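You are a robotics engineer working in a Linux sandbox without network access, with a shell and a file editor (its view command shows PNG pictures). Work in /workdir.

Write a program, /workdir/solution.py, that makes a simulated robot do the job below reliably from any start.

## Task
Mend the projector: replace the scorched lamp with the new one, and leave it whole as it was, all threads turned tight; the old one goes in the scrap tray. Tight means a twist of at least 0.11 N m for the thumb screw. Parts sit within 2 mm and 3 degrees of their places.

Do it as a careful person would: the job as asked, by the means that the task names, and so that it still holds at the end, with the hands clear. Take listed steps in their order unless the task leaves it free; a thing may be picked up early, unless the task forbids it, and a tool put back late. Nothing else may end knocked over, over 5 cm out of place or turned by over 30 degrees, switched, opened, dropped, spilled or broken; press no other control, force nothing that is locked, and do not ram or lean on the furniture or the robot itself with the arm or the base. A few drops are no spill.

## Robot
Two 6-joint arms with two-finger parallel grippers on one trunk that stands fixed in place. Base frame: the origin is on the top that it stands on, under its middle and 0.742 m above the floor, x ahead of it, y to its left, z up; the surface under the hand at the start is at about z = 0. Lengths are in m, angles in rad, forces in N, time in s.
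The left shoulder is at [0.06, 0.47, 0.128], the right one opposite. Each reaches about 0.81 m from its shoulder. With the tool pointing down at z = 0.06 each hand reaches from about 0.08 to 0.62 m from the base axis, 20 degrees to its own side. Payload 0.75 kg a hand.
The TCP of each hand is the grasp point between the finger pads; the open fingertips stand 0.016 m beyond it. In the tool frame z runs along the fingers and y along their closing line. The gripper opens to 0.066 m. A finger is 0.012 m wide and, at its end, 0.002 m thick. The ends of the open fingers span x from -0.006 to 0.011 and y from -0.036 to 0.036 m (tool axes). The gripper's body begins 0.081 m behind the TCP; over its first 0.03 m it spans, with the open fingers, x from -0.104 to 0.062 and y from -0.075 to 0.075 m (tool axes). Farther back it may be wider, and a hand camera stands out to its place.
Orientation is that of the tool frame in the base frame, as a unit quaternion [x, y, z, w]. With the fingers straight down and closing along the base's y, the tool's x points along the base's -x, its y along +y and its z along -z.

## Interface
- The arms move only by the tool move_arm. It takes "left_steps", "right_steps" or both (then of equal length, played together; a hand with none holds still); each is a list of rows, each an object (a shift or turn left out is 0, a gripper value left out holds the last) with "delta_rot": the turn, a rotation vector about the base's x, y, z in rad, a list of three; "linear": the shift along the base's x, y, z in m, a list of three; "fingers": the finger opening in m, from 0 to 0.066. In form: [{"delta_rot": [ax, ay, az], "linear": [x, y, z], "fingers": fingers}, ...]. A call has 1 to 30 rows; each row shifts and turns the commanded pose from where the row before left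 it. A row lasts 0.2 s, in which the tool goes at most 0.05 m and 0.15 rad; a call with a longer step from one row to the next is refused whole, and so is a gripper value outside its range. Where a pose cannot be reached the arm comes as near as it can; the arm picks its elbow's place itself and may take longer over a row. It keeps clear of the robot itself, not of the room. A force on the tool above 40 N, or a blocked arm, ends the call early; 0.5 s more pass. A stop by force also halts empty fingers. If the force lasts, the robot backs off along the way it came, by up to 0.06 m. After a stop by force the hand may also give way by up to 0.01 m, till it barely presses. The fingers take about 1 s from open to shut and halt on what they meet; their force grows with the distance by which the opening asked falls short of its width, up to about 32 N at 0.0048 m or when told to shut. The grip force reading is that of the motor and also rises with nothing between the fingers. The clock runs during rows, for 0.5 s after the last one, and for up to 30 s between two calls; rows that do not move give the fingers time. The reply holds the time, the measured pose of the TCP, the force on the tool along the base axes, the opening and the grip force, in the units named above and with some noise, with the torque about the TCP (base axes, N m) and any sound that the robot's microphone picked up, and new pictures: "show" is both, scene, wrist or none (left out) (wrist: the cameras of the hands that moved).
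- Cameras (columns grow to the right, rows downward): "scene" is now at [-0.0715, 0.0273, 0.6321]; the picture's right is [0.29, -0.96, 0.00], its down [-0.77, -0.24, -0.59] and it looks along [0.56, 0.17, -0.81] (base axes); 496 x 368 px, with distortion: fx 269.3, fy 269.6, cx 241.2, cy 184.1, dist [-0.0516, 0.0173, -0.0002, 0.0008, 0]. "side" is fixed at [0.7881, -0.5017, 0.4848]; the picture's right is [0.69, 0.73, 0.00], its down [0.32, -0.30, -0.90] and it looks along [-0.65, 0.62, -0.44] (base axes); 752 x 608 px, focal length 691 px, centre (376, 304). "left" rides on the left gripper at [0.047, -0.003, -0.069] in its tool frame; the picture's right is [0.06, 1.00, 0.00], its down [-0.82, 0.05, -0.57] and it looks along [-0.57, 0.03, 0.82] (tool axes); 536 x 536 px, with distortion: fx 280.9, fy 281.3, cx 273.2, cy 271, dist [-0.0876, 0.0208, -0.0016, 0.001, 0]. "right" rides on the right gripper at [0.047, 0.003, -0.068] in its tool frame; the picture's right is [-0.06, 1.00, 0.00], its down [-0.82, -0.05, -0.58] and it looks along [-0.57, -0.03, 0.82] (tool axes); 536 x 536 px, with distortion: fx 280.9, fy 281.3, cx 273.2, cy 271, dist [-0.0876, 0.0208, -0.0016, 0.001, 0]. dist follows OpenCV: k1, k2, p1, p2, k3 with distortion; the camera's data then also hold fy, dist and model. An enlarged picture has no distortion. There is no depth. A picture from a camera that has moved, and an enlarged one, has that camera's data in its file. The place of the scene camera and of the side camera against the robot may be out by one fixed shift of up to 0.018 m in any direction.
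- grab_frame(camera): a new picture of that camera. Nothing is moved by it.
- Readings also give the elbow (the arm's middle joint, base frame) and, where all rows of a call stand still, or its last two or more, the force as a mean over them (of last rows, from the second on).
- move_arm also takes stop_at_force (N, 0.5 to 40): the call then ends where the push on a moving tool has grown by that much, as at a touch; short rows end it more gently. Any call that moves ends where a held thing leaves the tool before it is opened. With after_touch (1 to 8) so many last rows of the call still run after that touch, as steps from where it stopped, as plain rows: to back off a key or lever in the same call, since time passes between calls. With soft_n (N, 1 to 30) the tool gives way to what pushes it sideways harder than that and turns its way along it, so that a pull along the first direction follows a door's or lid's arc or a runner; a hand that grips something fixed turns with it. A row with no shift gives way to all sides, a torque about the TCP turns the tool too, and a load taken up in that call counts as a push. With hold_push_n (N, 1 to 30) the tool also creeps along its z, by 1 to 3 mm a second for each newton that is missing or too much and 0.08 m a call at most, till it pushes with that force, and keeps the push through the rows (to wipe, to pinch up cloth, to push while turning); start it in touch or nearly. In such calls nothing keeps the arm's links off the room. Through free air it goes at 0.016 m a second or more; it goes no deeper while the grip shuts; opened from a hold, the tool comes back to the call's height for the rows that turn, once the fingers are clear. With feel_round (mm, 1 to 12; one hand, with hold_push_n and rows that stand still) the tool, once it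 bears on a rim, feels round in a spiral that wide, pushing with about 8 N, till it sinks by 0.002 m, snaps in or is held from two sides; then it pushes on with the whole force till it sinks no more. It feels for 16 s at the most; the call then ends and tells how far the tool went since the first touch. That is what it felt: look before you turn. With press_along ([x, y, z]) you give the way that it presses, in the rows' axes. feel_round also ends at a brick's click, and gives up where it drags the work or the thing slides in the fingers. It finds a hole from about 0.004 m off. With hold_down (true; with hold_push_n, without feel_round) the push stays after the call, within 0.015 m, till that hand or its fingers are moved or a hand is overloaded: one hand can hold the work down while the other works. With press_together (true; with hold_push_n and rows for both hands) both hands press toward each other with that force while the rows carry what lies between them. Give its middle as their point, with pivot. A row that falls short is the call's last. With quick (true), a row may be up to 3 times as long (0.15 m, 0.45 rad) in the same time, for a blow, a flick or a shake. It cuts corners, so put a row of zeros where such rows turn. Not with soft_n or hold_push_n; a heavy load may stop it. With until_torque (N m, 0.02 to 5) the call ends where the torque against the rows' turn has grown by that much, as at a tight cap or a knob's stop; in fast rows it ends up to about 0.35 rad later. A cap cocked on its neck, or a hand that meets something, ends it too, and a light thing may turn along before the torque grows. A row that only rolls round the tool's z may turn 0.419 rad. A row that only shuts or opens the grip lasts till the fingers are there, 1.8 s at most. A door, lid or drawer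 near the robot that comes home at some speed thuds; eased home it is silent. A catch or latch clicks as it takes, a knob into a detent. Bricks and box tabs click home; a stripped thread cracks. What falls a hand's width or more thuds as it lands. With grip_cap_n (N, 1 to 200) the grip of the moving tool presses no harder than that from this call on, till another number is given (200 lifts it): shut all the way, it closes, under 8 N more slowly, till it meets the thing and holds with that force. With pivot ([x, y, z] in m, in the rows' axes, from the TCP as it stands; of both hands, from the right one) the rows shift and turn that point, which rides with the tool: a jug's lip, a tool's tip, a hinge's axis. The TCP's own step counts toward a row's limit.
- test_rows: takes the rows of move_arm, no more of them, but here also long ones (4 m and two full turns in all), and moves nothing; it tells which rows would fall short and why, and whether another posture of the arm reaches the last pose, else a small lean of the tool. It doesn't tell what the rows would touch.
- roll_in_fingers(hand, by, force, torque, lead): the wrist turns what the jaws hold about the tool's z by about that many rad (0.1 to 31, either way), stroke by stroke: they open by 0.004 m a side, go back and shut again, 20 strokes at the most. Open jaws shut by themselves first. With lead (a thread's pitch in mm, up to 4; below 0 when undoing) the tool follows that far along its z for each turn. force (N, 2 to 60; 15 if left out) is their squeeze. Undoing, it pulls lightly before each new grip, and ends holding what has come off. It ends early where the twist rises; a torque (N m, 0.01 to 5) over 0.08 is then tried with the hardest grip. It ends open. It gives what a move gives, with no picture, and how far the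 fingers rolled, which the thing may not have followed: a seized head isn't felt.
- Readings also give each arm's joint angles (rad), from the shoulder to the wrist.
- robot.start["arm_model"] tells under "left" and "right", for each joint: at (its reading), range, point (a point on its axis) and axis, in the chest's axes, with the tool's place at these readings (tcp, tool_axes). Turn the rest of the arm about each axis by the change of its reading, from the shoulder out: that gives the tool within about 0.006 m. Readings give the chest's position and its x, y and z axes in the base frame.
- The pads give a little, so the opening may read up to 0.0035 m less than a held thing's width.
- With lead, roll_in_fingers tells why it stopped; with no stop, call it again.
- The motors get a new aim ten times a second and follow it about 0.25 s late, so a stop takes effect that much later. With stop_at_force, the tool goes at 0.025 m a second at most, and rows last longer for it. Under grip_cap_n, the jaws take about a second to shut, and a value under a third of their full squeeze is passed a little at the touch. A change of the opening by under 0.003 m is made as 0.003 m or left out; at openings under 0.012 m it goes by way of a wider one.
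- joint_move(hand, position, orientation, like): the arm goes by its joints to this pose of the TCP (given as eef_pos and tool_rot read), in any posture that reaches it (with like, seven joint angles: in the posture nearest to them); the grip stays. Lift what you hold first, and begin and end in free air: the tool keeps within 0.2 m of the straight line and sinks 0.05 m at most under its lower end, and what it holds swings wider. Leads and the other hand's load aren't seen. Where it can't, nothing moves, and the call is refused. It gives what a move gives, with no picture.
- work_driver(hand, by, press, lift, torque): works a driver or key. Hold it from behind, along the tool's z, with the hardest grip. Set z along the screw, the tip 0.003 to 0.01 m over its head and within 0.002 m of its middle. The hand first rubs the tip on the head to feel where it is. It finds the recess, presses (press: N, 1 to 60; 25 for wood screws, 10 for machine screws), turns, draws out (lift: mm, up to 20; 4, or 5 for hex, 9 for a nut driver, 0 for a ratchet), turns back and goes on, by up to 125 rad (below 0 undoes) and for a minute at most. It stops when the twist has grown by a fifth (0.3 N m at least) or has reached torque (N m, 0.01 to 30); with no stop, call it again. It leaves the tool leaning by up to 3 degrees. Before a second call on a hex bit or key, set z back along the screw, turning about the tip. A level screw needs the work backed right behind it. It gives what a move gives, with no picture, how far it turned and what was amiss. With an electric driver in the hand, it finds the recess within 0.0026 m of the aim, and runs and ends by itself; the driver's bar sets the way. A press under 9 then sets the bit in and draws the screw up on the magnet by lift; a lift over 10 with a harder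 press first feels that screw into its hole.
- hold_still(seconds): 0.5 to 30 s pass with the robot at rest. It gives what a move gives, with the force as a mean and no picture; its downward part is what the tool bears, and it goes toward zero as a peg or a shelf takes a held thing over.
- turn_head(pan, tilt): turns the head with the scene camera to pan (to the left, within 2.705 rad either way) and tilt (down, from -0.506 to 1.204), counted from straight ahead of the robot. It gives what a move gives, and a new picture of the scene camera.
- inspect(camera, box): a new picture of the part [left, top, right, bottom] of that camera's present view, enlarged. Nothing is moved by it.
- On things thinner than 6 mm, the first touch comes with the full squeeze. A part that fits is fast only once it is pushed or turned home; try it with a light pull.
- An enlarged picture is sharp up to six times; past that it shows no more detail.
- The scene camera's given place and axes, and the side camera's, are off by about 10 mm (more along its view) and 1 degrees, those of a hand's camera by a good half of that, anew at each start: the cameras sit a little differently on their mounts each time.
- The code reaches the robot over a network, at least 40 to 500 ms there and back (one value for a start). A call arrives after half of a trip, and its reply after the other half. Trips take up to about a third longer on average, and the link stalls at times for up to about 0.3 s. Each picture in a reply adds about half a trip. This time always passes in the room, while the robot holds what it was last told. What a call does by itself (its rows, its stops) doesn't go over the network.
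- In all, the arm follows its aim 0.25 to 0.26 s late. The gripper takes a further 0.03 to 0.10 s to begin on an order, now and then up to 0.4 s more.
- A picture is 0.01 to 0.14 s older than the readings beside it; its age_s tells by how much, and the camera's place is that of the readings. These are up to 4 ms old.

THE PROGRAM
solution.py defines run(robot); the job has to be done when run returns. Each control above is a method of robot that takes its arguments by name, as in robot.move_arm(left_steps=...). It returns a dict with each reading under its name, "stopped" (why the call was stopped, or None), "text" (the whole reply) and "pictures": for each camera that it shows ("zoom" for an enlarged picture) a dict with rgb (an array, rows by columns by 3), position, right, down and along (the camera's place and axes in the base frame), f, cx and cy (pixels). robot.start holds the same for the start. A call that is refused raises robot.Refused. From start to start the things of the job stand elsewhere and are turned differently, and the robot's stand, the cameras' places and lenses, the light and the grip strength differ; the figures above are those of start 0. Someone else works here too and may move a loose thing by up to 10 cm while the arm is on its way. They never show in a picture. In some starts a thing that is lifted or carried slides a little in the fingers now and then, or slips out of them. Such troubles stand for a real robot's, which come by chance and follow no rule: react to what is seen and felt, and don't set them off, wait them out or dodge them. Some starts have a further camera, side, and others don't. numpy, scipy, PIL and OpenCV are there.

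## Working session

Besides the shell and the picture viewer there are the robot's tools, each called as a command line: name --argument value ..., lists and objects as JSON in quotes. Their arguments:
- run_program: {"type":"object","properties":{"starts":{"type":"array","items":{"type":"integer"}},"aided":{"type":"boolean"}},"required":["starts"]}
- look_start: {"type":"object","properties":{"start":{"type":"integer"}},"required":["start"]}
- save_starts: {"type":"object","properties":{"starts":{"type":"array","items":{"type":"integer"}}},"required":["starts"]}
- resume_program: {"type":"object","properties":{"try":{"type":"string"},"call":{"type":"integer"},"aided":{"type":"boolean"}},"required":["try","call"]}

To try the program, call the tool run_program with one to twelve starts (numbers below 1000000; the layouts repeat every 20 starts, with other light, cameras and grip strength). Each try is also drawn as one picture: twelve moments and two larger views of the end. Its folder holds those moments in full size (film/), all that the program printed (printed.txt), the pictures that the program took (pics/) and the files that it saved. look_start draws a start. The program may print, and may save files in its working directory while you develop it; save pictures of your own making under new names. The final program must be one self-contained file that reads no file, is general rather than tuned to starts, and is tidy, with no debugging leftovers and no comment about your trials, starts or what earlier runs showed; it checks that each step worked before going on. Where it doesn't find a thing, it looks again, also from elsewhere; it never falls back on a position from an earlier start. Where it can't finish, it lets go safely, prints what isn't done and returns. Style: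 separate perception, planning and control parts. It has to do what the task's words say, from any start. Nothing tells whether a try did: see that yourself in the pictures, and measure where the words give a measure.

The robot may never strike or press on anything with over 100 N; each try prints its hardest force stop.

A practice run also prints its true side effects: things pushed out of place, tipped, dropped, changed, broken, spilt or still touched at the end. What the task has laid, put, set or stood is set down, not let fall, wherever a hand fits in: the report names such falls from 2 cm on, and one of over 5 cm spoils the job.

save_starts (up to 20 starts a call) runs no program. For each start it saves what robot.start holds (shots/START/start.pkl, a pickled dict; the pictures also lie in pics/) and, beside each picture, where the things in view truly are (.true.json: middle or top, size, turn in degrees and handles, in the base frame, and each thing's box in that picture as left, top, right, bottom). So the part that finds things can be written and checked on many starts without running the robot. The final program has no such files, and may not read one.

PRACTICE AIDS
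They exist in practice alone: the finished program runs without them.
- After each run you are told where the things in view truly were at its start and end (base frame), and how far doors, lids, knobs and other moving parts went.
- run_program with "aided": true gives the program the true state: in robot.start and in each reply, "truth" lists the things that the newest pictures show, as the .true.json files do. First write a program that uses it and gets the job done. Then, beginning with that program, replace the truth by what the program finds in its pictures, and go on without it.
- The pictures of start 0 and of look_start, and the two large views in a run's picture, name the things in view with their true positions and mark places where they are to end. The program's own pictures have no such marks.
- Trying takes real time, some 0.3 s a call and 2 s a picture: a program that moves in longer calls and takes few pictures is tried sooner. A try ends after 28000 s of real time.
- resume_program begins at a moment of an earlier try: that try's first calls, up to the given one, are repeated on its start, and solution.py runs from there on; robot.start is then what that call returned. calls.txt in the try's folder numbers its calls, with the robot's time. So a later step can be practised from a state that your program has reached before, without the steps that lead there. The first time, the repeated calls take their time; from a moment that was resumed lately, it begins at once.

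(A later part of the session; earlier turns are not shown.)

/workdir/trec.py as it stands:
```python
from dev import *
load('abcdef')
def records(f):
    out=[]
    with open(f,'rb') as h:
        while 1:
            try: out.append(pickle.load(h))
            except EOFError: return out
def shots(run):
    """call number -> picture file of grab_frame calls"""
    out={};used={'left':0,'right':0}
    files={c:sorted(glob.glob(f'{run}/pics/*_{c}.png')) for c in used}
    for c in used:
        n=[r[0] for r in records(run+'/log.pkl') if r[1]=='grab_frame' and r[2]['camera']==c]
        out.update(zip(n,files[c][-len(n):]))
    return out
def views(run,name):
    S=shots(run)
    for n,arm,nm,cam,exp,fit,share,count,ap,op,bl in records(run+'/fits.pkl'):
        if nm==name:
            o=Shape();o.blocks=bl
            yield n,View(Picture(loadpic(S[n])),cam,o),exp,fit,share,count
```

```bash
cd /workdir && cat src/f_arm.py; cat devtail.py
```

```text
# ----------------------------------------------------------------------------------------------
# Control: the arms and the head
# ----------------------------------------------------------------------------------------------

class Trouble(Exception):
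    """A step did not work."""


class Arm:
    """One soft arm with its hand and camera. Poses given and returned are true ones, as far as known."""

    STICKING = np.array([2.5, 11, 7, 3, 4, 4]) * 1e-3         # how far each joint trails its command
    STIFFNESS = np.array([150, 345, 365, 60, 120, 10.0])      # N m per rad
    CONTACT = 12.0                                            # N; more than friction makes the force read
    ROUGH, FINE = (2 * MM, 3 * MM, 0.03), (1 * MM, 1.6 * MM, 0.016)     # misses sideways, in height, in turn

    def __init__(self, robot, name):
        self.robot, self.name = robot, name
        self.kinematics = Kinematics(robot.start["arm_model"][name], np.array(robot.start["chest position"]))
        self.planner = Planner(self.kinematics)
        self.side = np.sign(self.kinematics.shoulder[1])
        self.load = None
        self.heard = ""
        self.take(robot.start)
        self.aimed = levelled(self.read, self.read[2, 3])     # the commanded pose; the hands start pointing down
        self.sag = self.lead                                  # the part of the lead that only bears the arm's weight
        reach = self.kinematics.forward(self.joints)[1][:3]
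        self.doubt = np.linalg.inv(np.eye(6) / 0.05 ** 2 + reach.T @ reach / 0.007 ** 2)     # covariance of the offsets
        self.learnt_at = np.full(6, np.inf)
        picture = Picture(robot.start["pictures"][name])
        self.mount = self.nominal_mount = inv(self.read) @ picture.reported
        self.mount_share = 0.0
        self.calibrate(picture)

    def take(self, reply):
        """Keep the readings of a reply."""
        name = self.name
        self.read = pose(Rotation.from_quat(reply[name + "_tool_rot"]).as_matrix(), reply[name + "_eef_pos"])
        rounded = np.array(reply[name + "_joint angles"])[self.kinematics.used]
        exact = self.kinematics.solve(self.read, rounded)
        self.read_joints = rounded if exact is None else exact
        self.opening = reply[name + "_grip_width"]
        self.bearing = reply[name + "_wrist_force"][2]        # how hard the hand presses down, give or take friction
        self.twist = -np.array(reply[name + "_torque"]) @ self.read[:3, 2]
        self.heard += reply["text"]

    @property
    def joints(self):
        return self.read_joints + self.kinematics.offsets

    @property
    def pose(self):
        return self.kinematics.chain(self.joints)[0]

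    @property
    def lead(self):
        """The commanded joint angles less the read ones."""
        commanded = self.kinematics.solve(self.aimed, self.read_joints)
        return np.zeros(6) if commanded is None else commanded - self.read_joints

    @property
    def trail(self):
        """The part of the lead that works against friction or presses on something."""
        return self.lead - self.sag

    @trail.setter
    def trail(self, trail):
        self.sag = self.lead - trail

    def links(self):
        """Blocks round the upper arm, the forearm and the hand."""
        points = self.kinematics.chain(self.joints)[2]
        palm = Shape(box(-104, 62, -45, 45, -150, -81), box(-45, 45, -75, 75, -120, -81), box(-15, 15, -45, 45, -81, 16))
        return Shape(post(points[1], points[2], 0.04), post(points[2], points[4], 0.035),
                     post(points[4], points[5], 0.04), palm.placed(self.pose))

    def picture(self):
        return Picture(self.robot.grab_frame(camera=self.name)["pictures"][self.name])

    def view(self, picture, obstacles):
        return View(picture, self.pose @ self.mount, Shape(obstacles, gripper_blocks(self.opening).placed(self.pose)))

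    def calibrate(self, picture):
        """Measure how the camera sits on the empty hand, if the fingers show better than before."""
        mount, fit = hand_camera_mount(picture, self.nominal_mount, self.opening)
        if fit.share > self.mount_share:
            self.mount, self.mount_share = mount, fit.share

    def learn(self, fit, rest, noise):
        """Refine the joints' offsets by a thing that is fitted at one pose and must be at another.

        noise tells how well its height and its turns about x, y and z are known. Gives its pose as seen after that.
        """
        ahead, miss = inv(self.pose) @ fit.pose, gap(fit.pose, rest)[2:]
        _, axes, points = self.kinematics.chain(self.joints)
        slopes = np.c_[np.cross(axes, fit.pose[:3, 3] - points), axes].T[2:]
        weight = np.linalg.inv(slopes @ self.doubt @ slopes.T + np.diag(np.square(noise)))
        if fit.count > 100 and np.abs(self.read_joints - self.learnt_at)[:5].max() > 0.1 and miss @ weight @ miss < 36:
            gain = self.doubt @ slopes.T @ weight
            self.kinematics.offsets = self.kinematics.offsets + gain @ miss
            self.doubt = self.doubt - gain @ slopes @ self.doubt + np.eye(6) * 0.002 ** 2
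            self.learnt_at = self.read_joints
        return self.pose @ ahead

    def send(self, rows, **options):
        """Play rows; tells whether they all ran."""
        for k in range(0, len(rows), 30):
            reply = self.robot.move_arm(**{self.name + "_steps": rows[k:k + 30]}, **options)
            self.take(reply)
            ran = not reply["stopped"] and "out of reach" not in reply["text"]
            for row in rows[k:k + 30]:
                self.aimed = moved(self.aimed, np.r_[row.get("linear", [0, 0, 0]), row.get("delta_rot", [0, 0, 0])])
            if not ran:
                self.aimed = self.read
            if self.load is not None and ("left the tool" in reply["text"] or self.opening < 0.004):
                lost = self.let_load_be()
                raise Trouble(f"the {lost.name} slipped from the fingers")
            if not ran:
                return False
        return True

    def let_load_be(self):
        thing, self.load = self.load, None
        thing.put(thing.pose)
        return thing

    def command(self, aims):
        """Lead the command through joint angles; tells whether nothing stopped it."""
        tools = [self.aimed] + [self.kinematics.chain(joints - self.kinematics.offsets + self.sag)[0] for joints in aims]
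        rows = []
        for before, after in zip(tools, tools[1:]):
            way = gap(before, after)
            count = int(max(np.linalg.norm(way[:3]) / 0.045, np.linalg.norm(way[3:]) / 0.14)) + 1
            rows += [{"linear": (way[:3] / count).tolist(), "delta_rot": (way[3:] / count).tolist()}] * count
        return self.send(rows + [{}])

    def slack(self):
        """The part of the trail that the joints' friction explains."""
        return np.clip(self.trail, -self.STICKING, self.STICKING)

    def follow(self, path, touching=False):
        """Go along a path of poses, with each joint's command ahead of it by its sticking.

        When touching, a shortfall is kept in mind as pressure; else it is taken for friction.
        """
        track = self.planner.follows(self.joints, path)
        if track is None:
            raise Trouble(f"the {self.name} arm cannot reach {np.round(path[-1][:3, 3], 2)}")
        rest, trail, aims = track[0], self.slack(), []
        for joints in track[1:]:
            going = np.abs(joints - rest) > 0.0012
            trail = np.where(going, np.sign(joints - rest) * self.STICKING, trail)
            rest = np.where(going, joints, rest)
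            aims.append(joints + trail)
        if not self.command(aims):
            raise Trouble(f"the {self.name} arm was stopped on its way")
        if not touching:
            if self.bearing > self.CONTACT:
                self.ease()
                raise Trouble(f"the {self.name} hand meets something")
            self.trail = np.where((self.joints - track[0]) * np.sign(trail) > 0.0015, trail, self.slack())

    def move(self, target, step=0.012, touching=False):
        self.follow(straight(self.pose, target, step, 0.1), touching)

    def travel(self, goal, obstacles):
        """Go to a pose round the obstacles."""
        load = None if self.load is None else apply(self.load.local, self.load.points)
        path = self.planner.route(self.joints, self.pose, goal, self.opening, obstacles, load)
        if path is None:
            raise Trouble(f"the {self.name} arm has no free way to {np.round(goal[:3, 3], 2)}")
        self.follow(path)

    def miss(self, target):
        """How far the tool is from a pose sideways, in height and in turn."""
        miss = gap(self.pose, target)
        return np.array([np.hypot(*miss[:2]), abs(miss[2]), np.linalg.norm(miss[3:])])

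    def settle(self, target, within):
        """Go to a pose in free air. The joints stick and slip, so the move is repeated, with ever wider bounds."""
        for attempt in range(12):
            if np.all(self.miss(target) < np.array(within) * max(1.0, 0.7 + 0.15 * attempt)):
                return
            self.move(target)
        raise Trouble(f"the {self.name} hand does not get to its place")

    def push(self, force):
        """Bear on what the hand holds with about this force; tells whether nothing stopped it."""
        joints = self.joints
        lead = self.kinematics.forward(joints)[1][:3].T @ force / self.STIFFNESS
        lead += np.clip(8 * lead, -self.STICKING, self.STICKING)
        return self.command([joints + self.trail + (lead - self.trail) * part for part in (0.5, 1)])

    def ease(self):
        """Take the pressure off."""
        if np.abs(self.trail - self.slack()).max() > 0.002:
            self.command([self.joints + self.slack()])

    def centre(self):
        """Bring the command to where the arm is, so that it has no reason to creep."""
        self.command([self.joints])

    def lower(self, goal):
        """Lower the load to a pose, urging it with a few newtons at most; tells whether it gets there."""
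        for lead in (0.0, 0.004, 0.008):
            self.move(shift(z=-lead) @ goal, 0.004, touching=True)
            if self.pose[2, 3] < goal[2, 3] + 0.004:
                return True
        self.ease()
        return False

    def draw_back(self, distance):
        """Draw the hand back along its fingers, as much of the distance as the arm can follow."""
        path = straight(self.pose, self.pose @ shift(z=-distance), 0.008, 0.1)
        while path and self.planner.follows(self.joints, path) is None:
            path.pop()
        if path:
            self.follow(path)

    def touch_down(self, expected, beyond=0.016):
        """Lower the load to about a pose and on till it rests; tells whether it does."""
        for depth in np.arange(0.002, beyond, 0.003):
            target = shift(z=-depth) @ expected
            self.move(target, 0.005, touching=True)
            if self.pose[2, 3] - target[2, 3] > 0.003:
                self.ease()
                return True
        self.ease()
        return False

    def roll(self, angle, step=0.41, **options):
        """Turn the wrist's last joint alone; tells whether nothing stopped it."""
        count = int(abs(angle) / step) + 1
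        return self.send([{"delta_rot": (self.aimed[:3, 2] * angle / count).tolist()}] * count, **options)

    def room_to_roll(self, sense):
        """How far the wrist can still turn about the tool's z in that sense."""
        return 2.85 - sense * self.kinematics.roll_sense * self.read_joints[5]

    def open(self, opening):
        if self.load is not None:
            self.let_load_be()
        if abs(self.opening - opening) > 0.003:
            self.send([{"fingers": opening}])

    def close(self, width, squeeze=200):
        """Shut the fingers on something of that width."""
        self.send([{"fingers": 0.0}], grip_cap_n=squeeze)
        if not -0.0045 < self.opening - width < 0.003:
            raise Trouble(f"the {self.name} hand holds {self.opening / MM:.0f} mm instead of {width / MM:.0f} mm")


class Head:
    """The head with the scene camera."""

    GLANCES = [(0.15, 1.1), (0.8, 1.15), (-0.6, 1.15), (0.3, 0.8)]

    def __init__(self, robot):
        self.robot = robot
        self.error = np.eye(4)        # takes the camera's reported pose to its true one

    def views(self, obstacles):
        for pan, tilt in self.GLANCES:
            picture = Picture(self.robot.turn_head(pan=pan, tilt=tilt)["pictures"]["scene"])
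            yield View(picture, self.error @ picture.reported, obstacles)

    def zoom(self, view, point, radius):
        """An enlarged view round a point of the present one."""
        size = np.array([view.picture.width, view.picture.height])
        half = radius * view.scale(point) * size / size[1]
        middle = np.clip(view.pixels(point), half, size - half)
        reply = self.robot.inspect(camera="scene", box=np.r_[middle - half, middle + half].astype(int).tolist())
        picture = Picture(reply["pictures"]["zoom"])
        return View(picture, self.error @ picture.reported, view.obstacles)

# ===================== DEV ONLY =====================
import sys as _sys, pickle as _pickle, time as _time, os as _os, json as _json, traceback as _tb
_sys.path.insert(0,'/workdir')
from dev import draw as _draw
np.set_printoptions(precision=4,suppress=True,linewidth=190)
CFG=__CFG__
class _Log:
    def __init__(s,robot,n=0): s._r=robot;s.n=n;s.start=robot.start;s.Refused=robot.Refused;s.t=robot.start.get('t',0);s.last=robot.start
    def __getattr__(s,k):
        f=getattr(s._r,k)
        def g(**a):
            r=f(**a);s.n+=1;s.last=r;s.t=r.get('t',s.t)
            _pickle.dump((s.n,k,a,{x:y for x,y in r.items() if x not in('pictures','text','truth')}),open('log.pkl','ab'))
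            odd={x:y for x,y in r.items() if y is not None and not x.startswith(('left_','right_','chest','head')) and x not in('text','t','pictures','truth','arm_model','taken') and 'stopped in' not in x and 'joints allow' not in x and 'so far' not in x}
            if odd and k!='inspect': _p('   !',k,str(odd)[:230])
            return r
        return g
_R=[None]
import builtins as _b
def _p(*a): _b.print(f'{_R[0].n:4d} {_R[0].t:5.0f}',*a,file=open('dev.txt','a'),flush=True)
def print(*a): _b.print(f'[{_R[0].n}]',*a,flush=True);_p('>>>',*a)
def _f6(g): return f'{(g[:3]*1e3).round(1)}{np.degrees(g[3:]).round(1)}'.replace('  ',' ')
def _wrap(cls,name,after=None,before=None):
    f=getattr(cls,name)
    def g(self,*a,**k):
        b=before(self,*a,**k) if before else None
        r=f(self,*a,**k)
        if after: after(self,r,b,*a,**k)
        return r
    setattr(cls,name,g)
_FITS=[];_track=track
def track(view,shape,where,reach,*a,**k):
    f=_track(view,shape,where,reach,*a,**k);_FITS.append((view,shape,f,where));return f
_TW=[];_rw=right_way_round
def right_way_round(v,s,f,lead=1.0):
    r=_rw(v,s,f,lead)
    if lead>1: _TW.append(r if r is not f else None)
    return r
def _spot(self,r,b,arm,picture,thing,*a,**k):
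    view,shape,f,where=_FITS[-1];del _FITS[:]
    if _TW and _TW[-1] is not None: f=_TW[-1];_p('  TWIN')
    del _TW[:]
    quiet=thing is self.projector and f.share>.8 and np.abs(gap(where,f.pose)[:3]).max()<.002 and not CFG.get('loud')
    if not quiet: _p('  spot',arm.name[0],thing.name,r,f'{f.share:.2f}/{int(f.count)}','d',_f6(gap(where,f.pose)),'dq',np.degrees(arm.kinematics.offsets).round(1),('local '+_f6(gap(np.eye(4),thing.local))) if thing.base is self.projector else '')
    if f.share<.7 or CFG.get('loud'):
        cv2.imwrite(f'fit_{_R[0].n:04d}_{thing.name.replace(" ","")}.jpg',_draw(view,shape,f.pose,2,gamma=.7))
    _pickle.dump((_R[0].n,arm.name,thing.name,view.camera,where,f.pose,f.share,f.count,arm.pose,arm.opening,view.obstacles.blocks),open('fits.pkl','ab'))
_wrap(Workplace,'spot',_spot)
_wrap(Workplace,'detect',lambda s,r,b,thing,*a:_p('  detect',thing.name,r,_f6(gap(np.eye(4),thing.pose)) if r else '',f'{_time.process_time()-b:.1f}s'),lambda *a:_time.process_time())
_wrap(Arm,'settle',lambda s,r,b,target,within:(_R[0].n-b>4) and _p('  settle',_R[0].n-b,(s.miss(target)*1e3).round(1)),lambda *a,**k:_R[0].n)
_wrap(Arm,'travel',lambda s,r,b,goal,o:_p('  travel',s.name[0],goal[:3,3].round(3),'miss',(s.miss(goal)*1e3).round(1),f'{_R[0].t-b:.0f}s','sag',(s.sag*1e3).round()),lambda *a:_R[0].t)
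_wrap(Arm,'push',lambda s,r,b,force:abs(force[2])>3 and _p('  push',force[2],r,'moved',_f6(gap(b,s.pose)),'F',_R[0].last[s.name+'_wrist_force'],s.opening),lambda s,f:s.pose)
_wrap(Arm,'touch_down',lambda s,r,b,e,*a,**k:_p('  touch',r,_f6(gap(e,s.pose))))
_wrap(Arm,'close',lambda s,r,b,w,*a:abs(w-.0215)>1e-4 and _p('  closed',w,s.opening))
_wrap(Arm,'calibrate',lambda s,r,b,p:s.mount is not b and _p('  mount',s.name[0],round(s.mount_share,2),_f6(gap(b,s.mount))),lambda s,p:s.mount)
_wrap(Workplace,'screw_height',lambda s,r,b,arm,side:_p('  screw',side,round(r*1e3,2)))
_wrap(Arm,'roll',lambda s,r,b,angle,*a,**k:(abs(angle)<.06 or not r) and _p('  roll',round(angle,2),r,round(s.twist,3)))
_wrap(Handling,'aim',lambda s,r,b,*a,**k:_p('  aim',_R[0].n-b,round(r*1e3,1)),lambda *a,**k:_R[0].n)
_search=search
def search(views,shape,*a,**k):
    f=_search(views,shape,*a,**k)
    if shape is SCREW: _SF[:]=[views[0],f]
    return f
_SF=[]
def _screw(s,r,b,arm,picture,side):
    v,f=_SF;_p('  spot screw',side,f'{f.share:.2f}/{int(f.count)}',_f6(gap(hanging(side),r.local)))
    if CFG.get('loud') or f.share<.55: cv2.imwrite(f'fit_{_R[0].n:04d}_screw{side}.jpg',_draw(v,SCREW,f.pose,2,gamma=.7))
_wrap(Workplace,'spot_screw',_screw)
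_wrap(Job,'meet_inserts',lambda s,r,b,arm:_p('  met',_R[0].n-b,(apply(s.on_projector(s.cover),SCREW_TIPS)*1e3-[[0,-56,0],[0,56,0]]).round(1).tolist()),lambda *a:_R[0].n)
_wrap(Handling,'off_target',lambda s,r,b,*a:_p('  off',np.round(np.array(r)*1e3,1),'z',round(s.on_projector(a[0].load)[2,3]*1e3,1)))
_wrap(Handling,'pick',None,lambda s,arm,t,g:_p(' pick',t.name,g.width,'lean',round(np.degrees(g.lean(t.pose))),_f6(gap(np.eye(4),t.pose))))
class _Pk(_pickle.Pickler):
    def persistent_id(s,o): return 'robot' if o is _R[0] else ('cls:'+o.__name__ if isinstance(o,type) and o.__name__ in globals() and o.__module__==__name__ else ('glob:'+_G[id(o)] if id(o) in _G else None))
class _Un(_pickle.Unpickler):
    def persistent_load(s,k): return _R[0] if k=='robot' else globals()[k.split(':')[1]]
_G={id(v):k for k,v in globals().items() if k.isupper() and isinstance(v,(Shape,np.ndarray))}
def _recover(self):
    if CFG.get('halt',1): raise SystemExit
_wrap(Job,'recover',None,_recover)
def _dump(job,k):
    for a in job.arms: a.heard=a.heard[-500:]
    _Pk(open(f'state_{k}.pkl','wb')).dump((_R[0].n,job))
_steps=Job.steps
def _logged(self):
    def one(k,name,step):
        def g():
            _p('STEP',k,name);_dump(self,f'{k}_{_R[0].n}')
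            if k==CFG.get('stop'): raise SystemExit
            if CFG.get('hook'): exec(CFG['hook'],globals(),dict(job=self,k=k))
            step()
        return name,g
    return [one(k,*s) for k,s in enumerate(_steps(self)) if k>=CFG.get('first',0) and k not in CFG.get('skip',())]
Job.steps=_logged
_run=run
def run(robot):
    _R[0]=robot=_Log(robot)
    if CFG.get('state'):
        robot.n,job=_Un(open(CFG['state'],'rb')).load()
        cls=Job
        class _Same(cls):
            def __new__(c,robot): return job
        globals()['Job']=_Same
    try: _run(robot)
    except SystemExit: pass
    print('END t',round(_R[0].t),'cpu',round(_time.process_time()))
```

```bash
cd /workdir && sed -n 1,340p src/g_job.py
```

```text
# ----------------------------------------------------------------------------------------------
# The workplace: where things are, kept up to date by looking
# ----------------------------------------------------------------------------------------------

class Thing:
    """A rigid thing. Its pose is kept against its base: an arm, another thing, or None for the table."""

    def __init__(self, name, shape, points=None, blocks=None):
        self.name, self.shape, self.points = name, shape, points
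        self.blocks = (blocks or shape).bare()
        self.base = self.local = None
        self.set_down = False                     # whether a hand has laid it where it is
        self.barred = []                          # grasps that the hand did not get to where it lies now
        self.seen_by = self.seen_from = None      # the arm whose camera saw it last, and that arm's joints then

    @property
    def known(self):
        return self.local is not None and (not isinstance(self.base, Thing) or self.base.known)

    @property
    def pose(self):
        return self.local if self.base is None else self.base.pose @ self.local

    def put(self, where, base=None):
        self.base, self.local = base, where if base is None else inv(base.pose) @ where
        self.seen_by = None

    def slack(self, arm):
        """How far it may seem to have shifted and turned since it was last seen, if nothing has moved it."""
        if self.base is arm:
            return np.repeat([0.002, 0.02], 3)
        if self.seen_by is not arm:
            return FLAT
        swing = min(np.linalg.norm(arm.joints - self.seen_from), 2.0)
        return np.repeat([0.001 + 0.012 * swing, 0.005 + 0.02 * swing], 3)


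class Workplace:
    """The robot's parts and the job's things."""

    def __init__(self, robot):
        self.left, self.right = self.arms = Arm(robot, "left"), Arm(robot, "right")
        self.head = Head(robot)
        self.stand = stand([arm.kinematics.shoulder for arm in self.arms])
        self.projector = Thing("projector", PROJECTOR_CLOSE_UP, blocks=CASE_BLOCKS)
        self.tray = Thing("tray", TRAY, blocks=TRAY_WALLS)
        self.cover = Thing("cover", COVER, COVER_POINTS)
        self.new_lamp = Thing("new lamp", NEW_LAMP, LAMP_POINTS)
        self.old_lamp = Thing("old lamp", OLD_LAMP, LAMP_POINTS)
        self.screws = {side: Thing(f"{name} screw", SCREW) for side, name in ((1, "left"), (-1, "right"))}
        for side, screw in self.screws.items():
            screw.base, screw.local = self.cover, hanging(side)
        self.cover.base, self.cover.local = self.projector, np.eye(4)
        self.old_lamp.base, self.old_lamp.local = self.projector, shift(z=LAMP_HOME)
        self.things = [self.projector, self.tray, self.cover, self.new_lamp, self.old_lamp, *self.screws.values()]

    def blocks(self, *left_out):
        """What may hide a thing from a camera."""
        return Shape(*[thing.blocks.placed(thing.pose) for thing in self.things if thing.known and thing not in left_out])

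    def view_of(self, arm, picture, thing):
        """A hand's view of a thing. Masked too are its load's rim, and a lamp's dark foot over the dark bay."""
        lies_on = [self.projector] if thing is self.cover and thing.pose[2, 3] > TOP / 2 else []
        hiding = self.blocks(thing, *lies_on)
        if arm.load not in (None, thing, thing.base):
            hiding = Shape(hiding, arm.load.blocks.bare(0.002).placed(arm.load.pose))
        if thing is arm.load and thing.points is LAMP_POINTS and over_case(self.projector.pose, thing.pose[:3, 3]):
            hiding = Shape(hiding, LAMP_FOOT.placed(thing.pose))
        return arm.view(picture, hiding)

    def obstacles(self, arm, *left_out, room=0.0):
        """What an arm has to keep clear of, with that much more room round the robot's stand."""
        carried = [thing for thing in self.things if arm.load is not None and arm.load in (thing, thing.base)]
        fixed = surroundings(self.projector.pose) if self.projector.known else Shape()
        others = [other.links() for other in self.arms if other is not arm]
        return Shape(TABLE, self.stand.bare(room), fixed, self.blocks(self.projector, *carried, *left_out), *others)

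    def on_projector(self, thing):
        """A thing's pose in the projector's frame."""
        return inv(self.projector.pose) @ thing.pose

    def lies_at(self, thing, place, distance, angle):
        """Whether a thing is about at a pose in the projector's frame."""
        miss = gap(place, self.on_projector(thing))
        return np.linalg.norm(miss[:3]) < distance and np.linalg.norm(miss[3:]) < angle

    def rest(self, arm):
        """Take an empty hand out of the way."""
        goal = shift(0.33, arm.kinematics.shoulder[1], 0.25) @ turn(Y * np.pi)
        if arm.load is None and np.any(arm.miss(goal) > 0.1):
            arm.travel(goal, self.obstacles(arm))

    def detect(self, thing, view, closer):
        """Search a whole view for a thing; tells whether it is there."""
        if thing is self.projector:
            where = find_projector(view)
        elif thing is self.tray:
            where = find_tray(view)
        elif thing is self.cover:
            where = find_cover(view, closer, self.projector.pose, thing.pose)
        else:
            where = find_lamp_in_bay(view, closer, self.projector.pose, thing.shape)
            if where is None:
                where = find_lamp(view, closer, self.projector.pose, thing.shape)
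        if where is not None:
            self.lay(thing, where)
            thing.barred.clear()
        return where is not None

    def lay(self, thing, where):
        """Note that a loose thing lies at a pose."""
        on_top = thing is not self.projector and over_case(self.projector.pose, where[:3, 3]) and where[2, 3] > TOP / 2
        thing.put(where, self.projector if on_top else None)

    def survey(self, thing):
        """Find a thing with the head's camera."""
        for arm in self.arms:
            self.rest(arm)
        masked = [thing] + [other for other in self.things if thing in (other.base, getattr(other.base, "base", None))]
        robot = Shape(self.stand, *[arm.links() for arm in self.arms])
        if not any(self.detect(thing, view, self.head.zoom) for view in self.head.views(Shape(robot, self.blocks(*masked)))):
            raise Trouble(f"the {thing.name} is nowhere to be seen")

    def spot(self, arm, picture, thing, reach=0.015):
        """Fit a thing in a hand's picture near its known place; tells whether it is there."""
        view = self.view_of(arm, picture, thing)
        fit = track(view, thing.shape, thing.pose, reach, thing.slack(arm))
        if thing.points is LAMP_POINTS and thing.base is None:
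            fit = right_way_round(view, thing.shape, fit, 1.15)
        if not fit.good(0.45):
            return False
        if thing is self.projector:
            if fit.count < 140 and fit.firmness < 0.5 and np.linalg.norm(gap(thing.pose, fit.pose)[3:]) > 0.035:
                return False      # a glimpse is too little to believe that it has turned
            thing.put(arm.learn(fit, levelled(thing.pose, TOP), (0.0015, 0.008, 0.008, 0.02)))
        elif thing is self.tray:
            thing.put(grounded(view, fit.pose, 0.0))
        elif thing.base is None:
            height = lamp_height(upward_axis(fit.pose)) if thing.points is LAMP_POINTS else 0.0
            thing.put(arm.learn(fit, levelled(fit.pose, height), (0.003, 0.015, 0.015, 1.0)))
        else:
            thing.put(fit.pose, thing.base)
        thing.seen_by, thing.seen_from = arm, arm.joints
        return True

    def glance(self, arm, *things, reach=0.015):
        """Look at things with a hand's camera, and at the projector if one of them is on it.

        Gives the picture and the things that were not made out.
        """
        picture = arm.picture()
        if self.projector not in things and any(thing.base is self.projector for thing in things):
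            self.spot(arm, picture, self.projector, reach)
        return picture, [thing for thing in things if not self.spot(arm, picture, thing, reach)]

    def sight(self, arm, *things, reach=0.015):
        """Look at things that have to be near their known places."""
        picture, missing = self.glance(arm, *things, reach=reach)
        if missing:
            raise Trouble(f"the {missing[0].name} is not where it should be")
        return picture

    def visit(self, arm, thing, point=(0, 0, 0)):
        """Bring an empty hand over a point of a thing and look; search for the thing if it is not at its last place.

        Gives the picture.
        """
        for attempt in range(4):
            if not thing.known or attempt == 2:
                self.survey(thing)
            if thing.base is None:
                self.lay(thing, thing.pose)
            top = apply(thing.pose, point)
            top[2] = max(top[2] + 0.02, 0.07 if thing.base is None else 0.12)
            lookout = arm.planner.lookout(top, arm.opening, self.obstacles(arm))
            if lookout is None:
                continue
            arm.travel(lookout, self.obstacles(arm))
            picture = arm.picture()
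            arm.calibrate(picture)
            if thing.base is self.projector and not self.spot(arm, picture, self.projector, 0.04):
                self.survey(self.projector)
            elif self.spot(arm, picture, thing, 0.04):
                return picture
            elif not self.detect(thing, arm.view(picture, self.blocks(thing, *self.screws.values())), lambda view, *_: view):
                self.survey(thing)
        raise Trouble(f"the {arm.name} hand gets no good look at the {thing.name}")

    def spot_screw(self, arm, picture, side):
        """Fit a screw in its hole of the cover, however it rests there."""
        screw = self.screws[side]
        fit = search([self.view_of(arm, picture, screw)], SCREW, screw_rests(self.cover.pose, side),
                     [0.0015, 0.0015, 0.003, 0.05, 0.05, 0.001], 0, keep=5)
        if not fit.good(0.4, 8):
            raise Trouble(f"the {screw.name} is not in the cover")
        seen = inv(self.cover.pose) @ fit.pose
        screw.local = pose(upended(seen[:3, 2])[:3, :3].T, seen[:3, 3])
        return screw

    def screw_height(self, arm, side):
        """Look at a screw that stands in its insert; gives the height of its top over the projector's."""
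        screw, picture = self.screws[side], self.sight(arm, self.projector)
        insert = self.projector.pose @ shift(0, side * SCREW_Y)
        fit = search([self.view_of(arm, picture, screw)], SCREW, [insert @ shift(z=z) for z in (-0.002, 0.0005, 0.003)],
                     [0.0003, 0.0003, 0.004, 0.01, 0.01, 0.001], 0)
        if not fit.good(0.5, 12):
            raise Trouble(f"the {screw.name} does not stand in its insert")
        screw.put(fit.pose, self.cover)
        return (inv(insert) @ fit.pose)[2, 3] + SCREW_NECK


# ----------------------------------------------------------------------------------------------
# Control: picking things up and setting them down
# ----------------------------------------------------------------------------------------------

class Handling(Workplace):
    """The moves that all steps share."""

    def choose(self, arm):
        """Make room for an arm to work."""
        self.rest(self.right if arm is self.left else self.left)
        return arm

    def nearer_arm(self, thing):
        return self.choose(min(self.arms, key=lambda arm: np.linalg.norm(arm.kinematics.shoulder - thing.pose[:3, 3])))

    def come_to(self, arm, thing, grasp, look):
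        """Bring the open fingers round a thing step by step, with a look before each step."""
        planned = thing.pose
        arm.open(grasp.opening)
        arm.travel(planned @ grasp.pose @ shift(z=-0.045), self.obstacles(arm))
        for back, within in ((0.035, arm.ROUGH), (0.02, arm.ROUGH), (0.0, arm.FINE)):
            look()
            if np.linalg.norm(gap(planned, thing.pose) * [1, 1, 1, 0.07, 0.07, 0.07]) > 0.022:
                raise Trouble(f"the {thing.name} has been moved")
            arm.settle(thing.pose @ grasp.pose @ shift(z=-back), within)

    def pick(self, arm, thing, grasp):
        thing.barred.append(grasp)
        self.come_to(arm, thing, grasp, lambda: self.sight(arm, thing, reach=0.02))
        thing.barred.clear()
        arm.close(grasp.width)
        thing.put(thing.pose, arm)
        arm.load, thing.set_down = thing, False

    def release(self, arm):
        """Let the load go where it rests, and draw the hand back."""
        thing = arm.load
        arm.ease()
        arm.open(min(0.066, arm.opening + 0.017))
        self.lay(thing, thing.pose)
        thing.set_down = True
        arm.draw_back(0.04)

    def carry(self, arm, place):
        """Bring the load to a pose."""
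        arm.travel(place @ inv(arm.load.local), self.obstacles(arm))

    def set_down(self, arm, place):
        """Lower the load from just over a place till it rests there, and let go."""
        arm.settle(shift(z=0.012) @ place @ inv(arm.load.local), arm.ROUGH)
        if not arm.touch_down(place @ inv(arm.load.local)):
            raise Trouble(f"the {arm.load.name} finds nothing to rest on")
        self.release(arm)

    def off_target(self, arm, place, points):
        """Look how far some points of the load are from a place on the projector, sideways and in height."""
        self.sight(arm, arm.load, self.projector)
        off = apply(self.on_projector(arm.load), points) - apply(place, points)
        return np.hypot(off[:, 0], off[:, 1]).max(), np.abs(off[:, 2]).max()

    def aim(self, arm, place, points, within, tries=6):
        """Steer the load by eye till some of its points are sideways as near to a place on the projector as asked.

        Gives the miss that is left.
        """
        for attempt in range(tries + 1):
            sideways, height = self.off_target(arm, place, points)
            if attempt == tries or (sideways < within * (1 + 0.1 * attempt) and height < 0.003):
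                return sideways
            goal = self.projector.pose @ place @ inv(arm.load.local)
            if attempt % 2:
                arm.move(shift(z=0.005) @ goal)
            arm.move(goal, 0.004)

    def tab_grasp(self, arm):
        grasp = bay_grasp(arm.planner, self.projector.pose, (0, 0, 0.013), 0.075, arm.side, 16)
        if grasp is None:
            raise Trouble(f"the {arm.name} hand does not reach the bay")
        return grasp

    def lamp_planner(self, arm, lamp, room=0.0):
        return LampPlanner(arm.planner, self.obstacles(arm, lamp, room=room), self.tab_grasp(arm), lamp.barred)


# ----------------------------------------------------------------------------------------------
# The job
# ----------------------------------------------------------------------------------------------

class Job(Handling):
    """The steps of the repair. Each one looks first, so that it can be begun again after a mishap."""

    PARKING = shift(CASE[0] * MM, CASE[3] * MM, LIP) @ turn(-Z * np.pi / 4) @ shift(0.037)
    ROOM = (0.028, 0.014, 0.0, -0.012)     # room round the stand, best first: the robot shuns its own body
    TIGHT = (0.21, 0.19, 0.17)     # twists to reach, grip by grip: well over 0.11 N m, since their reading is rough

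    def steps(self):
        return [("find the projector", self.find_projector),
                ("stand the new lamp up", self.stand_new_lamp),
                ("undo the left screw", lambda: self.undo_screw(1)),
                ("undo the right screw", lambda: self.undo_screw(-1)),
                ("take the cover off", self.open_bay),
                ("put the old lamp in the tray", self.scrap_old_lamp),
                ("put the new lamp in", self.fit_new_lamp),
                ("put the cover back", self.close_bay),
                ("tighten the left screw", lambda: self.tighten_screw(1)),
                ("tighten the right screw", lambda: self.tighten_screw(-1)),
                ("take the hands clear", self.clear_hands)]

    def find_projector(self):
        self.survey(self.projector)
        from_afar = self.projector.pose
        self.visit(self.left, self.projector)
        error = gap(from_afar, self.projector.pose)[:3]
        if np.linalg.norm(error) < 0.045:
            self.head.error = pose(at=error)

    def clear_hands(self):
        for arm in self.arms:
            self.rest(arm)

    # The screws

    def screw_arm(self, side):
        """The arm nearer to a screw, with its hand open over it."""
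        arm = self.nearer_arm(self.screws[side])
        arm.open(0.036)
        self.straighten_screw(arm, side)
```

```bash
cd /workdir && sed -n 340,680p src/g_job.py
```

```text
        self.straighten_screw(arm, side)
        arm.travel(self.over_screw(arm, side, 0.05), self.obstacles(arm))
        return arm

    def over_screw(self, arm, side, height):
        """The hand's pose upright over a screw's insert, turned as it is now."""
        return self.projector.pose @ shift(0, side * SCREW_Y, height) @ pose(levelled(self.on_projector(arm), 0)[:3, :3])

    def wind_back(self, arm, side, sense):
        """Turn the open hand back for a stroke in that sense; gives the screw's height."""
        if not arm.roll(-sense * arm.room_to_roll(-sense), until_torque=0.15):
            raise Trouble("a finger catches beside the screw")
        return self.screw_height(arm, side)

    def grip_screw(self, arm, side, height, squeeze):
        if self.on_projector(arm)[2, 3] > height + 0.015:
            arm.settle(self.over_screw(arm, side, height + 0.022), arm.ROUGH)
            self.sight(arm, self.projector)
        arm.settle(self.over_screw(arm, side, height + 0.005), arm.FINE)
        arm.centre()
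        arm.close(SCREW_HEAD, squeeze)

    def leave_screw(self, arm):
        arm.ease()
        arm.open(0.036)
        arm.draw_back(0.03)

    def undo_screw(self, side):
        """Turn a screw out till it rises no more; it stays in the cover."""
        arm = self.screw_arm(side)
        heights, squeeze = [], 20
        for _ in range(16):
            heights.append(self.wind_back(arm, side, -1))
            stalled = len(heights) > 2 and heights[-1] - heights[-3] < 0.6 * MM
            if stalled and heights[-1] > 0.024:
                return self.leave_screw(arm)
            squeeze = 200 if stalled else squeeze
            self.grip_screw(arm, side, heights[-1], squeeze)
            if heights[-1] > 0.0238:
                arm.push(-2 * Z)      # keeps the screw on its thread as it comes free
            arm.roll(-arm.room_to_roll(-1))
            arm.ease()
            arm.open(0.036)
        raise Trouble("the screw does not come loose")

    def pull_tight(self, arm, twist):
        """Turn a gripped screw on in small steps till it resists with a twist; tells whether it does."""
        readings = []
        while len(readings) < 14 and sum(readings[-3:]) / 3 < twist:
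            arm.roll(0.05)
            readings.append(arm.twist)
        arm.roll(-0.03)
        return sum(readings[-3:]) / 3 >= twist

    def tighten_screw(self, side):
        """Run a screw in till its head bears, then pull it tight; slipping fingers take a new grip."""
        arm = self.screw_arm(side)
        bears, twists = False, chain(self.TIGHT, repeat(self.TIGHT[-1]))
        for _ in range(20):
            height = self.wind_back(arm, side, 1)
            low = height < SCREW_HOME + 0.0015
            self.grip_screw(arm, side, height, 200 if low else 15)
            if bears and low:
                if self.pull_tight(arm, next(twists)):
                    return self.leave_screw(arm)
                bears = False
            else:
                if not low:
                    arm.push(-2 * Z)
                bears = not arm.roll(arm.room_to_roll(1), 0.15 if low else 0.41, until_torque=0.1)
            arm.centre()
            arm.open(0.036)
        raise Trouble("the screw does not get tight")

    def straighten_screw(self, arm, side):
        """Look at a screw and, if it has tipped in its hole, grip it and swing it upright."""
        cover, upright = self.cover, shift(z=0.004) @ hanging(side)
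        for _ in range(4):
            screw = self.spot_screw(arm, self.visit(arm, cover, side * 0.6 * SCREW_Y * Y), side)
            if angle_between(screw.local[:3, 2], Z) < 0.25:
                return
            grasp = arm.planner.easiest(screw_grasps(screw.local), [screw.pose, cover.pose @ upright],
                                        self.obstacles(arm, screw))
            if grasp is None:
                break
            self.come_to(arm, screw, grasp, lambda: self.sight(arm, cover))
            arm.close(SCREW_HEAD, 15)
            arm.move(cover.pose @ upright @ inv(screw.pose) @ arm.pose, 0.003)
            if self.cover_seated():
                arm.push(-3 * Z)
            self.leave_screw(arm)
        raise Trouble(f"the {self.screws[side].name} does not get upright")

    # The cover

    def cover_seated(self):
        return self.lies_at(self.cover, np.eye(4), 0.003, 0.04)

    def cover_parked(self):
        """Whether the cover lies safely across the projector's corner with both screws hanging free."""
        case, cover = self.projector.pose, self.cover.pose
        return (self.lies_at(self.cover, self.PARKING, 0.02, 0.2) and over_case(case, cover[:3, 3], -0.014)
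                and not any(over_case(case, tip, 0.005) for tip in apply(cover, SCREW_TIPS)))

    def pick_cover(self, arm):
        grasp = bay_grasp(arm.planner, self.projector.pose, (0, 0.011, 0.014), 0.03, arm.side, 8)
        if grasp is None:
            raise Trouble(f"the {arm.name} hand does not reach the cover")
        self.pick(arm, self.cover, grasp)

    def lift_cover(self, arm):
        """Lift the held cover till its screws hang clear of the projector."""
        goal = shift(z=max(0.0, 0.022 - self.on_projector(self.cover)[2, 3])) @ arm.pose
        arm.move(goal, 0.005)
        if arm.miss(goal)[1] > 0.012:
            raise Trouble("the cover does not come off")
        for side, screw in self.screws.items():
            screw.local = hanging(side)

    def park_cover(self, arm):
        """Lay the held cover across the projector's corner, where its screws hang free and so stay upright."""
        self.lift_cover(arm)
        self.carry(arm, shift(z=0.02) @ self.projector.pose @ self.PARKING)
        self.glance(arm, self.cover, self.projector)
        self.set_down(arm, self.projector.pose @ self.PARKING)

    def open_bay(self):
        """See to it that the cover is parked."""
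        arm = self.choose(self.left)
        for _ in range(3):
            self.visit(arm, self.cover)
            if self.cover_parked():
                return
            self.pick_cover(arm)
            self.park_cover(arm)
        raise Trouble("the cover does not stay where it is put")

    def meet_inserts(self, arm):
        """Bring the tips of the held cover's screws just into the mouths of their inserts."""
        mouths = shift(z=SCREW_HANG)
        for _ in range(6):
            if self.aim(arm, shift(z=0.004) @ mouths, SCREW_TIPS, 0.001) < 0.002:
                for lead in (0.0, 0.001, 0.002, 0.003):
                    if self.on_projector(self.cover)[2, 3] > SCREW_HANG + 0.001:
                        arm.move(self.projector.pose @ shift(z=-lead) @ mouths @ inv(self.cover.local), 0.002, True)
                sideways, height = self.off_target(arm, mouths, SCREW_TIPS)
                if sideways < 0.002 and height < 0.003:
                    return
            arm.move(shift(z=0.008) @ arm.pose, 0.003)
        raise Trouble("the screws do not find their inserts")

    def close_bay(self):
        """Set the cover's screws into their inserts and let it settle down along them.

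        The hand cannot yield as the free cover does, so pushed all the way they would jam and spring out.
        """
        arm, cover = self.choose(self.left), self.cover
        self.visit(arm, cover)
        if self.cover_seated():
            return
        if not self.cover_parked():
            self.open_bay()
        for side in self.screws:
            self.straighten_screw(arm, side)
        self.pick_cover(arm)
        self.lift_cover(arm)
        self.carry(arm, shift(z=0.022) @ self.projector.pose)
        self.meet_inserts(arm)
        self.release(arm)
        self.lay(cover, self.projector.pose)
        self.visit(arm, cover)
        if not self.cover_seated():
            raise Trouble("the cover does not sit in its place")

    # The lamps

    def in_bay(self, lamp):
        return self.lies_at(lamp, shift(z=LAMP_HOME + 0.025), 0.035, 0.1) and np.hypot(*self.on_projector(lamp)[:2, 3]) < 0.006

    def scrap_old_lamp(self):
        arm, lamp = self.choose(self.right), self.old_lamp
        self.visit(arm, self.tray)
        self.visit(arm, lamp)
        if self.in_bay(lamp):
            self.pick(arm, lamp, self.tab_grasp(arm))
            seated = arm.pose
            for force in range(4, 40, 4):
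                arm.push(force * Z)
                if arm.pose[2, 3] > seated[2, 3] + 0.003:
                    break
            arm.move(shift(z=0.067 - self.on_projector(lamp)[2, 3]) @ arm.pose, 0.005)
        else:
            grasps = self.lamp_planner(arm, lamp).picks(lamp.pose)
            if self.in_tray(lamp) and (lamp.set_down or not grasps):
                return
            if not grasps:
                raise Trouble("the old lamp cannot be gripped where it lies")
            self.pick(arm, lamp, grasps[0])
        self.lay_in_tray(arm)
        self.sight(arm, lamp)
        if not self.in_tray(lamp):
            raise Trouble("the old lamp is not in the tray")

    def in_tray(self, lamp):
        return np.all(np.abs(apply(inv(self.tray.pose) @ lamp.pose, LAMP_BOX.mean(0))) < [0.05, 0.065, 0.06])

    def lay_in_tray(self, arm):
        lamp = self.old_lamp
        for _ in range(3):
            spot = self.tray.pose[:3, 3] + TRAY_FLOOR * Z
            place = self.lamp_planner(arm, lamp).put_away(lamp.pose, lamp.local, arm.opening + 0.017, [spot])
            if place is None:
                raise Trouble("the hand has no room in the tray")
            self.carry(arm, shift(z=0.045) @ place)
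            _, missing = self.glance(arm, lamp, self.tray, reach=0.03)
            if self.tray in missing:
                self.survey(self.tray)
            offset = self.tray.pose[:3, 3] + TRAY_FLOOR * Z - spot
            if np.linalg.norm(offset) < 0.03:
                return self.set_down(arm, pose(at=offset) @ place)
        raise Trouble("the tray does not stay in its place")

    def lay_on_table(self, arm):
        lamp = arm.load
        planner = self.lamp_planner(arm, lamp)
        place = planner.put_away(lamp.pose, lamp.local, arm.opening + 0.017, planner.spots)
        if place is None:
            raise Trouble(f"there is no room for the {lamp.name}")
        self.carry(arm, shift(z=0.02) @ place)
        self.glance(arm, lamp)
        self.set_down(arm, place)

    def stand_new_lamp(self):
        """Get the new lamp upright, turned so that its tab can be taken for the bay."""
        arm, lamp = self.choose(self.left), self.new_lamp
        for _ in range(5):
            self.visit(arm, lamp)
            for room in self.ROOM:
                planner = self.lamp_planner(arm, lamp, room)
                if self.in_bay(lamp) or planner.ready(lamp.pose):
                    return
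                move = planner.next_move(lamp.pose)
                if move is not None:
                    break
            else:
                raise Trouble("the new lamp cannot be gripped where it lies")
            grasp, place = move
            self.pick(arm, lamp, grasp)
            self.carry(arm, shift(z=0.02) @ place)
            self.glance(arm, lamp)
            self.set_down(arm, place)
        raise Trouble("the new lamp does not stand")

    def enter_bay(self, arm):
        """Lower the held lamp's foot into the bay."""
        lamp, height = arm.load, lamp_height(Z)
        self.carry(arm, self.projector.pose @ shift(z=height + 0.016))
        for _ in range(4):
            self.aim(arm, shift(z=height + 0.005), LAMP_POINTS[LAMP_POINTS[:, 2] == -height], 0.001)
            if arm.lower(self.projector.pose @ shift(z=height - 0.011) @ inv(lamp.local)):
                return
            arm.move(shift(z=0.012) @ arm.pose)
        raise Trouble("the new lamp catches at the bay's rim")

    def fit_new_lamp(self):
        arm, lamp = self.choose(self.left), self.new_lamp
        self.stand_new_lamp()
        self.pick(arm, lamp, self.tab_grasp(arm))
        if not self.in_bay(lamp):
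            self.enter_bay(arm)
        for height in (0.015, LAMP_HOME + 0.005):
            if self.on_projector(lamp)[2, 3] > height:
                self.glance(arm, lamp, self.projector)
                if not arm.lower(self.projector.pose @ shift(z=height) @ inv(lamp.local)):
                    raise Trouble("the new lamp catches in the bay")
        arm.heard = ""
        for force in range(4, 40, 4):
            if not arm.push(-force * Z) or "snap" in arm.heard:
                break
        snapped = "snap" in arm.heard
        self.release(arm)
        self.sight(arm, lamp)
        if not self.lies_at(lamp, shift(z=LAMP_HOME), 0.004 if snapped else 0.0015, 0.06):
            raise Trouble("the new lamp has not gone home")

    # Mishaps

    def recover(self):
        """Put down what the hands hold, open them and lift them."""
        for arm in self.arms:
            arm.ease()
            if arm.load is self.cover:
                self.park_cover(arm)
            elif arm.load is self.old_lamp:
                self.lay_in_tray(arm)
            elif arm.load is self.new_lamp:
                self.lay_on_table(arm)
            elif arm.pose[2, 3] < 0.2:
                arm.open(min(0.066, max(arm.opening + 0.008, 0.028)))
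                arm.draw_back(0.035)

    def let_go(self):
        """Lower any load till it rests, and take the hands clear."""
        for arm in self.arms:
            if arm.load is not None:
                if not arm.touch_down(arm.pose, arm.pose[2, 3]):
                    raise Trouble(f"the {arm.load.name} finds nothing to rest on")
                self.release(arm)
        self.clear_hands()


def attempt(job, refused, name, step, tries=5):
    """Do a step, recovering and beginning it again after mishaps; tells whether it got done."""
    for k in range(tries):
        try:
            if k:
                job.recover()
            step()
            return True
        except (Trouble, refused) as trouble:
            print(f"{name}: {trouble}")
    return False


def run(robot):
    job = Job(robot)
    steps = job.steps()
    for k, (name, step) in enumerate(steps):
        if not attempt(job, robot.Refused, name, step):
            attempt(job, robot.Refused, "put things down", job.recover, 1)
            attempt(job, robot.Refused, "let go", job.let_go, 1)
            print("Not done:", "; ".join(name for name, _ in steps[k:]))
            return
    print("The projector is mended.")
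```

```bash
cd /workdir && cat t_lampfind.py; cat t_lampshow.py; cat tplan.py; cat t_all.py
```

```text
from dev import *
import time
load('abcdef')
cv2.setNumThreads(1)
D=pickle.load(open('lampset.pkl','rb'))
_rw=right_way_round;LOG=[]
def right_way_round(v,s,f,lead=1.0):
    r=_rw(v,s,f,lead);LOG.append((v,r));return r
def one(i):
    kind,f,cam,bl,P,nm,true=D[i];o=Shape();o.blocks=bl;del LOG[:]
    if kind=='head':
        pic,z=Picture(loadpic(f[0])),Picture(loadpic(f[1]));v=View(pic,cam@pic.reported,o);zv=View(z,cam@z.reported,o)
        closer=lambda v,p,r:zv if z.inside(zv.pixels(p),60) else v
    else: v=View(Picture(loadpic(f)),cam,o);closer=lambda v,*a:v
    t=time.process_time();w=find_lamp(v,closer,P,NEW_LAMP if nm=='new lamp' else OLD_LAMP);t=time.process_time()-t
    ok=lambda w:true is not None and (np.linalg.norm(gap(true,w)[:3])<.045 and np.linalg.norm(gap(true,w)[3:])<.25 or kind=='head' and 'start78' in f[0] and w[0,3]<0 and w[2,0]>.9)
    return i,kind,'none' if w is None else 'ok' if ok(w) else 'WRONG',t,[(ok(r.pose),r.share,r.count,r.firmness,r.pose) for _,r in LOG]
if __name__=='__main__':
    from multiprocessing import Pool
    import collections
    R=Pool(2).map(one,[i for i in range(len(D)) if len(sys.argv)<2 or D[i][0] in sys.argv[1]],1);pickle.dump(R,open('lampres.pkl','wb'))
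    print(sorted(collections.Counter((r[1],r[2]) for r in R).items()),'cpu',np.percentile([r[3] for r in R],[50,100]))
    for k in('head','hand','bay','tray'):
        a=np.array([x[1:4] for r in R if r[1]==k for x in r[4] if x[0]])
        if len(a): print('true',k,np.percentile(a,[0,5,50],axis=0).T.round(2).tolist())
    a=np.array([x[1:4] for r in R for x in r[4] if not x[0] and x[1]>=.45 and x[2]>=35]);print('false',len(a),np.percentile(a,[50,95,100],axis=0).T.round(2).tolist())
    print([(r[0],r[1],r[2]) for r in R if (r[2]=='none')!=(r[1]=='neg') or r[2]=='WRONG'][:40])
from t_lampfind import *
ims=[]
for i in map(int,sys.argv[1:]):
    kind,f,cam,bl,P,nm,true=D[i];o=Shape();o.blocks=bl;v=View(Picture(loadpic(f)),cam,o);sh=NEW_LAMP if nm=='new lamp' else OLD_LAMP
    r=one(i);im=None
    for x in r[4][:1]: im=draw(v,sh,x[4],1,im=im)
    if im is None: im=v.picture.rgb[:,:,::-1].astype('u1').copy()
    for s in spots_on_supports(v,P,.035,is_dark,.07): cv2.circle(im,tuple(v.pixels(s+.035*Z).astype(int).tolist()),7,(255,0,255),-1)
    ims.append(cv2.resize(im,(300,300),interpolation=cv2.INTER_AREA))
cv2.imwrite('v/m.png',np.vstack([np.hstack(ims[k:k+4]) for k in range(0,len(ims),4)]))
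from dev import *
import time,sys
load('abcde')
s=pickle.load(open('shots/0/start.pkl','rb'))
K={h:Kinematics(s['arm_model'][h],np.array(s['chest position'])) for h in('left','right')}
PL={h:Planner(K[h]) for h in K};F=Shape(TABLE,stand([k.shoulder for k in K.values()]))
print(len(LAMP_GRASPS))
rng=np.random.default_rng(int(sys.argv[1]) if len(sys.argv)>1 else 0)
for k in range(20):
    T={}
    for f in glob.glob(f'shots/{k}/pics/*.true.json'):
        for t in (lambda d:d if isinstance(d,list) else d['things'])(json.load(open(f))): T[t['name']]=t
    c=T['lamp cover']['centre'];P=shift(c[0],c[1],TOP);l=T['new lamp'];h=np.radians(l['yaw']-90);O=Shape(F,surroundings(P));at=np.array(l['centre'])
    while True:
        if len(sys.argv)>1: h=rng.uniform(0,6.28);at=np.array(l['centre'])+np.r_[rng.uniform(-.07,.07,2),0]
        u=np.array([np.cos(h),np.sin(h),0]);W=pose(np.c_[Z,np.cross(u,Z),u],at+u*.0175)
        if len(sys.argv)==1 or distances(apply(W,np.r_[LAMP_POINTS,[[0,0,.021]]])+.005*Z,Shape(surroundings(P),Shape(TABLE,stand([k.shoulder for k in K.values()])))).min()>.004: break
    t0=time.time();last=bay_grasp(PL['left'],P,(0,0,.013),.075,1,16);old=bay_grasp(PL['right'],P,(0,0,.013),.075,-1,16)
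    lp=LampPlanner(PL['left'],O,last);out=[]
    for i in range(3):
        if lp.ready(W): break
        m=lp.next_move(W)
        if m is None: out.append('NONE');break
        g,W2=m;q=K['left'].posture(W@g.pose)
        r=PL['left'].route(q,W@g.pose,shift(z=.02)@W2@g.pose,g.width,O,apply(inv(g.pose),LAMP_POINTS))
        out.append((int(g.width*1e3),round(np.degrees(g.lean(W))),round(np.degrees(g.lean(W2))),W2[:2,3].round(2).tolist(),r and (len(r),float(round(max(p[2,3] for p in r),2)))));W=W2
    r=PL['left'].route(K['left'].posture(W@last.pose),W@last.pose,P@shift(z=.07)@last.pose,.012,O,apply(inv(last.pose),LAMP_POINTS)) if lp.ready(W) else None
    print(k,len(lp.spots),[round(np.degrees(g.lean(np.eye(4)))) if g else None for g in(last,old)],out,r and (len(r),float(round(max(p[2,3] for p in r),2))),round(time.time()-t0,1))
from trec import *
np.set_printoptions(precision=3,suppress=True,linewidth=200)
bad=0
for s in list(range(20))+list(range(100,140)):
  for gain in ((1,1,1),(1.25,1.1,.95),(.7,.8,.9)):
    f=f'shots/{s}/pics/000_scene';d=loadpic(f);d['rgb']=np.clip(d['rgb']*np.array(gain),0,255);pic=Picture(d);T={t['name']:np.array(t['centre']) for t in json.load(open(f+'.true.json'))['things'] if 'centre' in t}
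    c=T['lamp cover'];v=View(pic,pic.reported)
    p=find_projector(v)
    if p is None or np.linalg.norm(p[:2,3]-c[:2])>.045: print(s,gain,'projector',p);continue
    P=shift(c[0],c[1],TOP);v=View(pic,pose(at=P[:3,3]-p[:3,3])@pic.reported,CASE_BLOCKS.placed(P))
    for n,w in (('scrap tray',find_tray(v)),('lamp cover',find_cover(v,lambda v,*a:v,P,P))):
        if n in T and (w is None or np.linalg.norm(w[:2,3]-T[n][:2])>.02): print(s,gain,n,w is not None and w[:3,3]-T[n])
    if 'new lamp' in T:
        sp=np.array(spots_on_supports(v,P,.035,is_dark,.07));dd=np.linalg.norm(sp[:,:2]-T['new lamp'][:2],axis=1)
        if dd.min()>.04: print(s,gain,'lamp spot',dd.min())
print('done')
```

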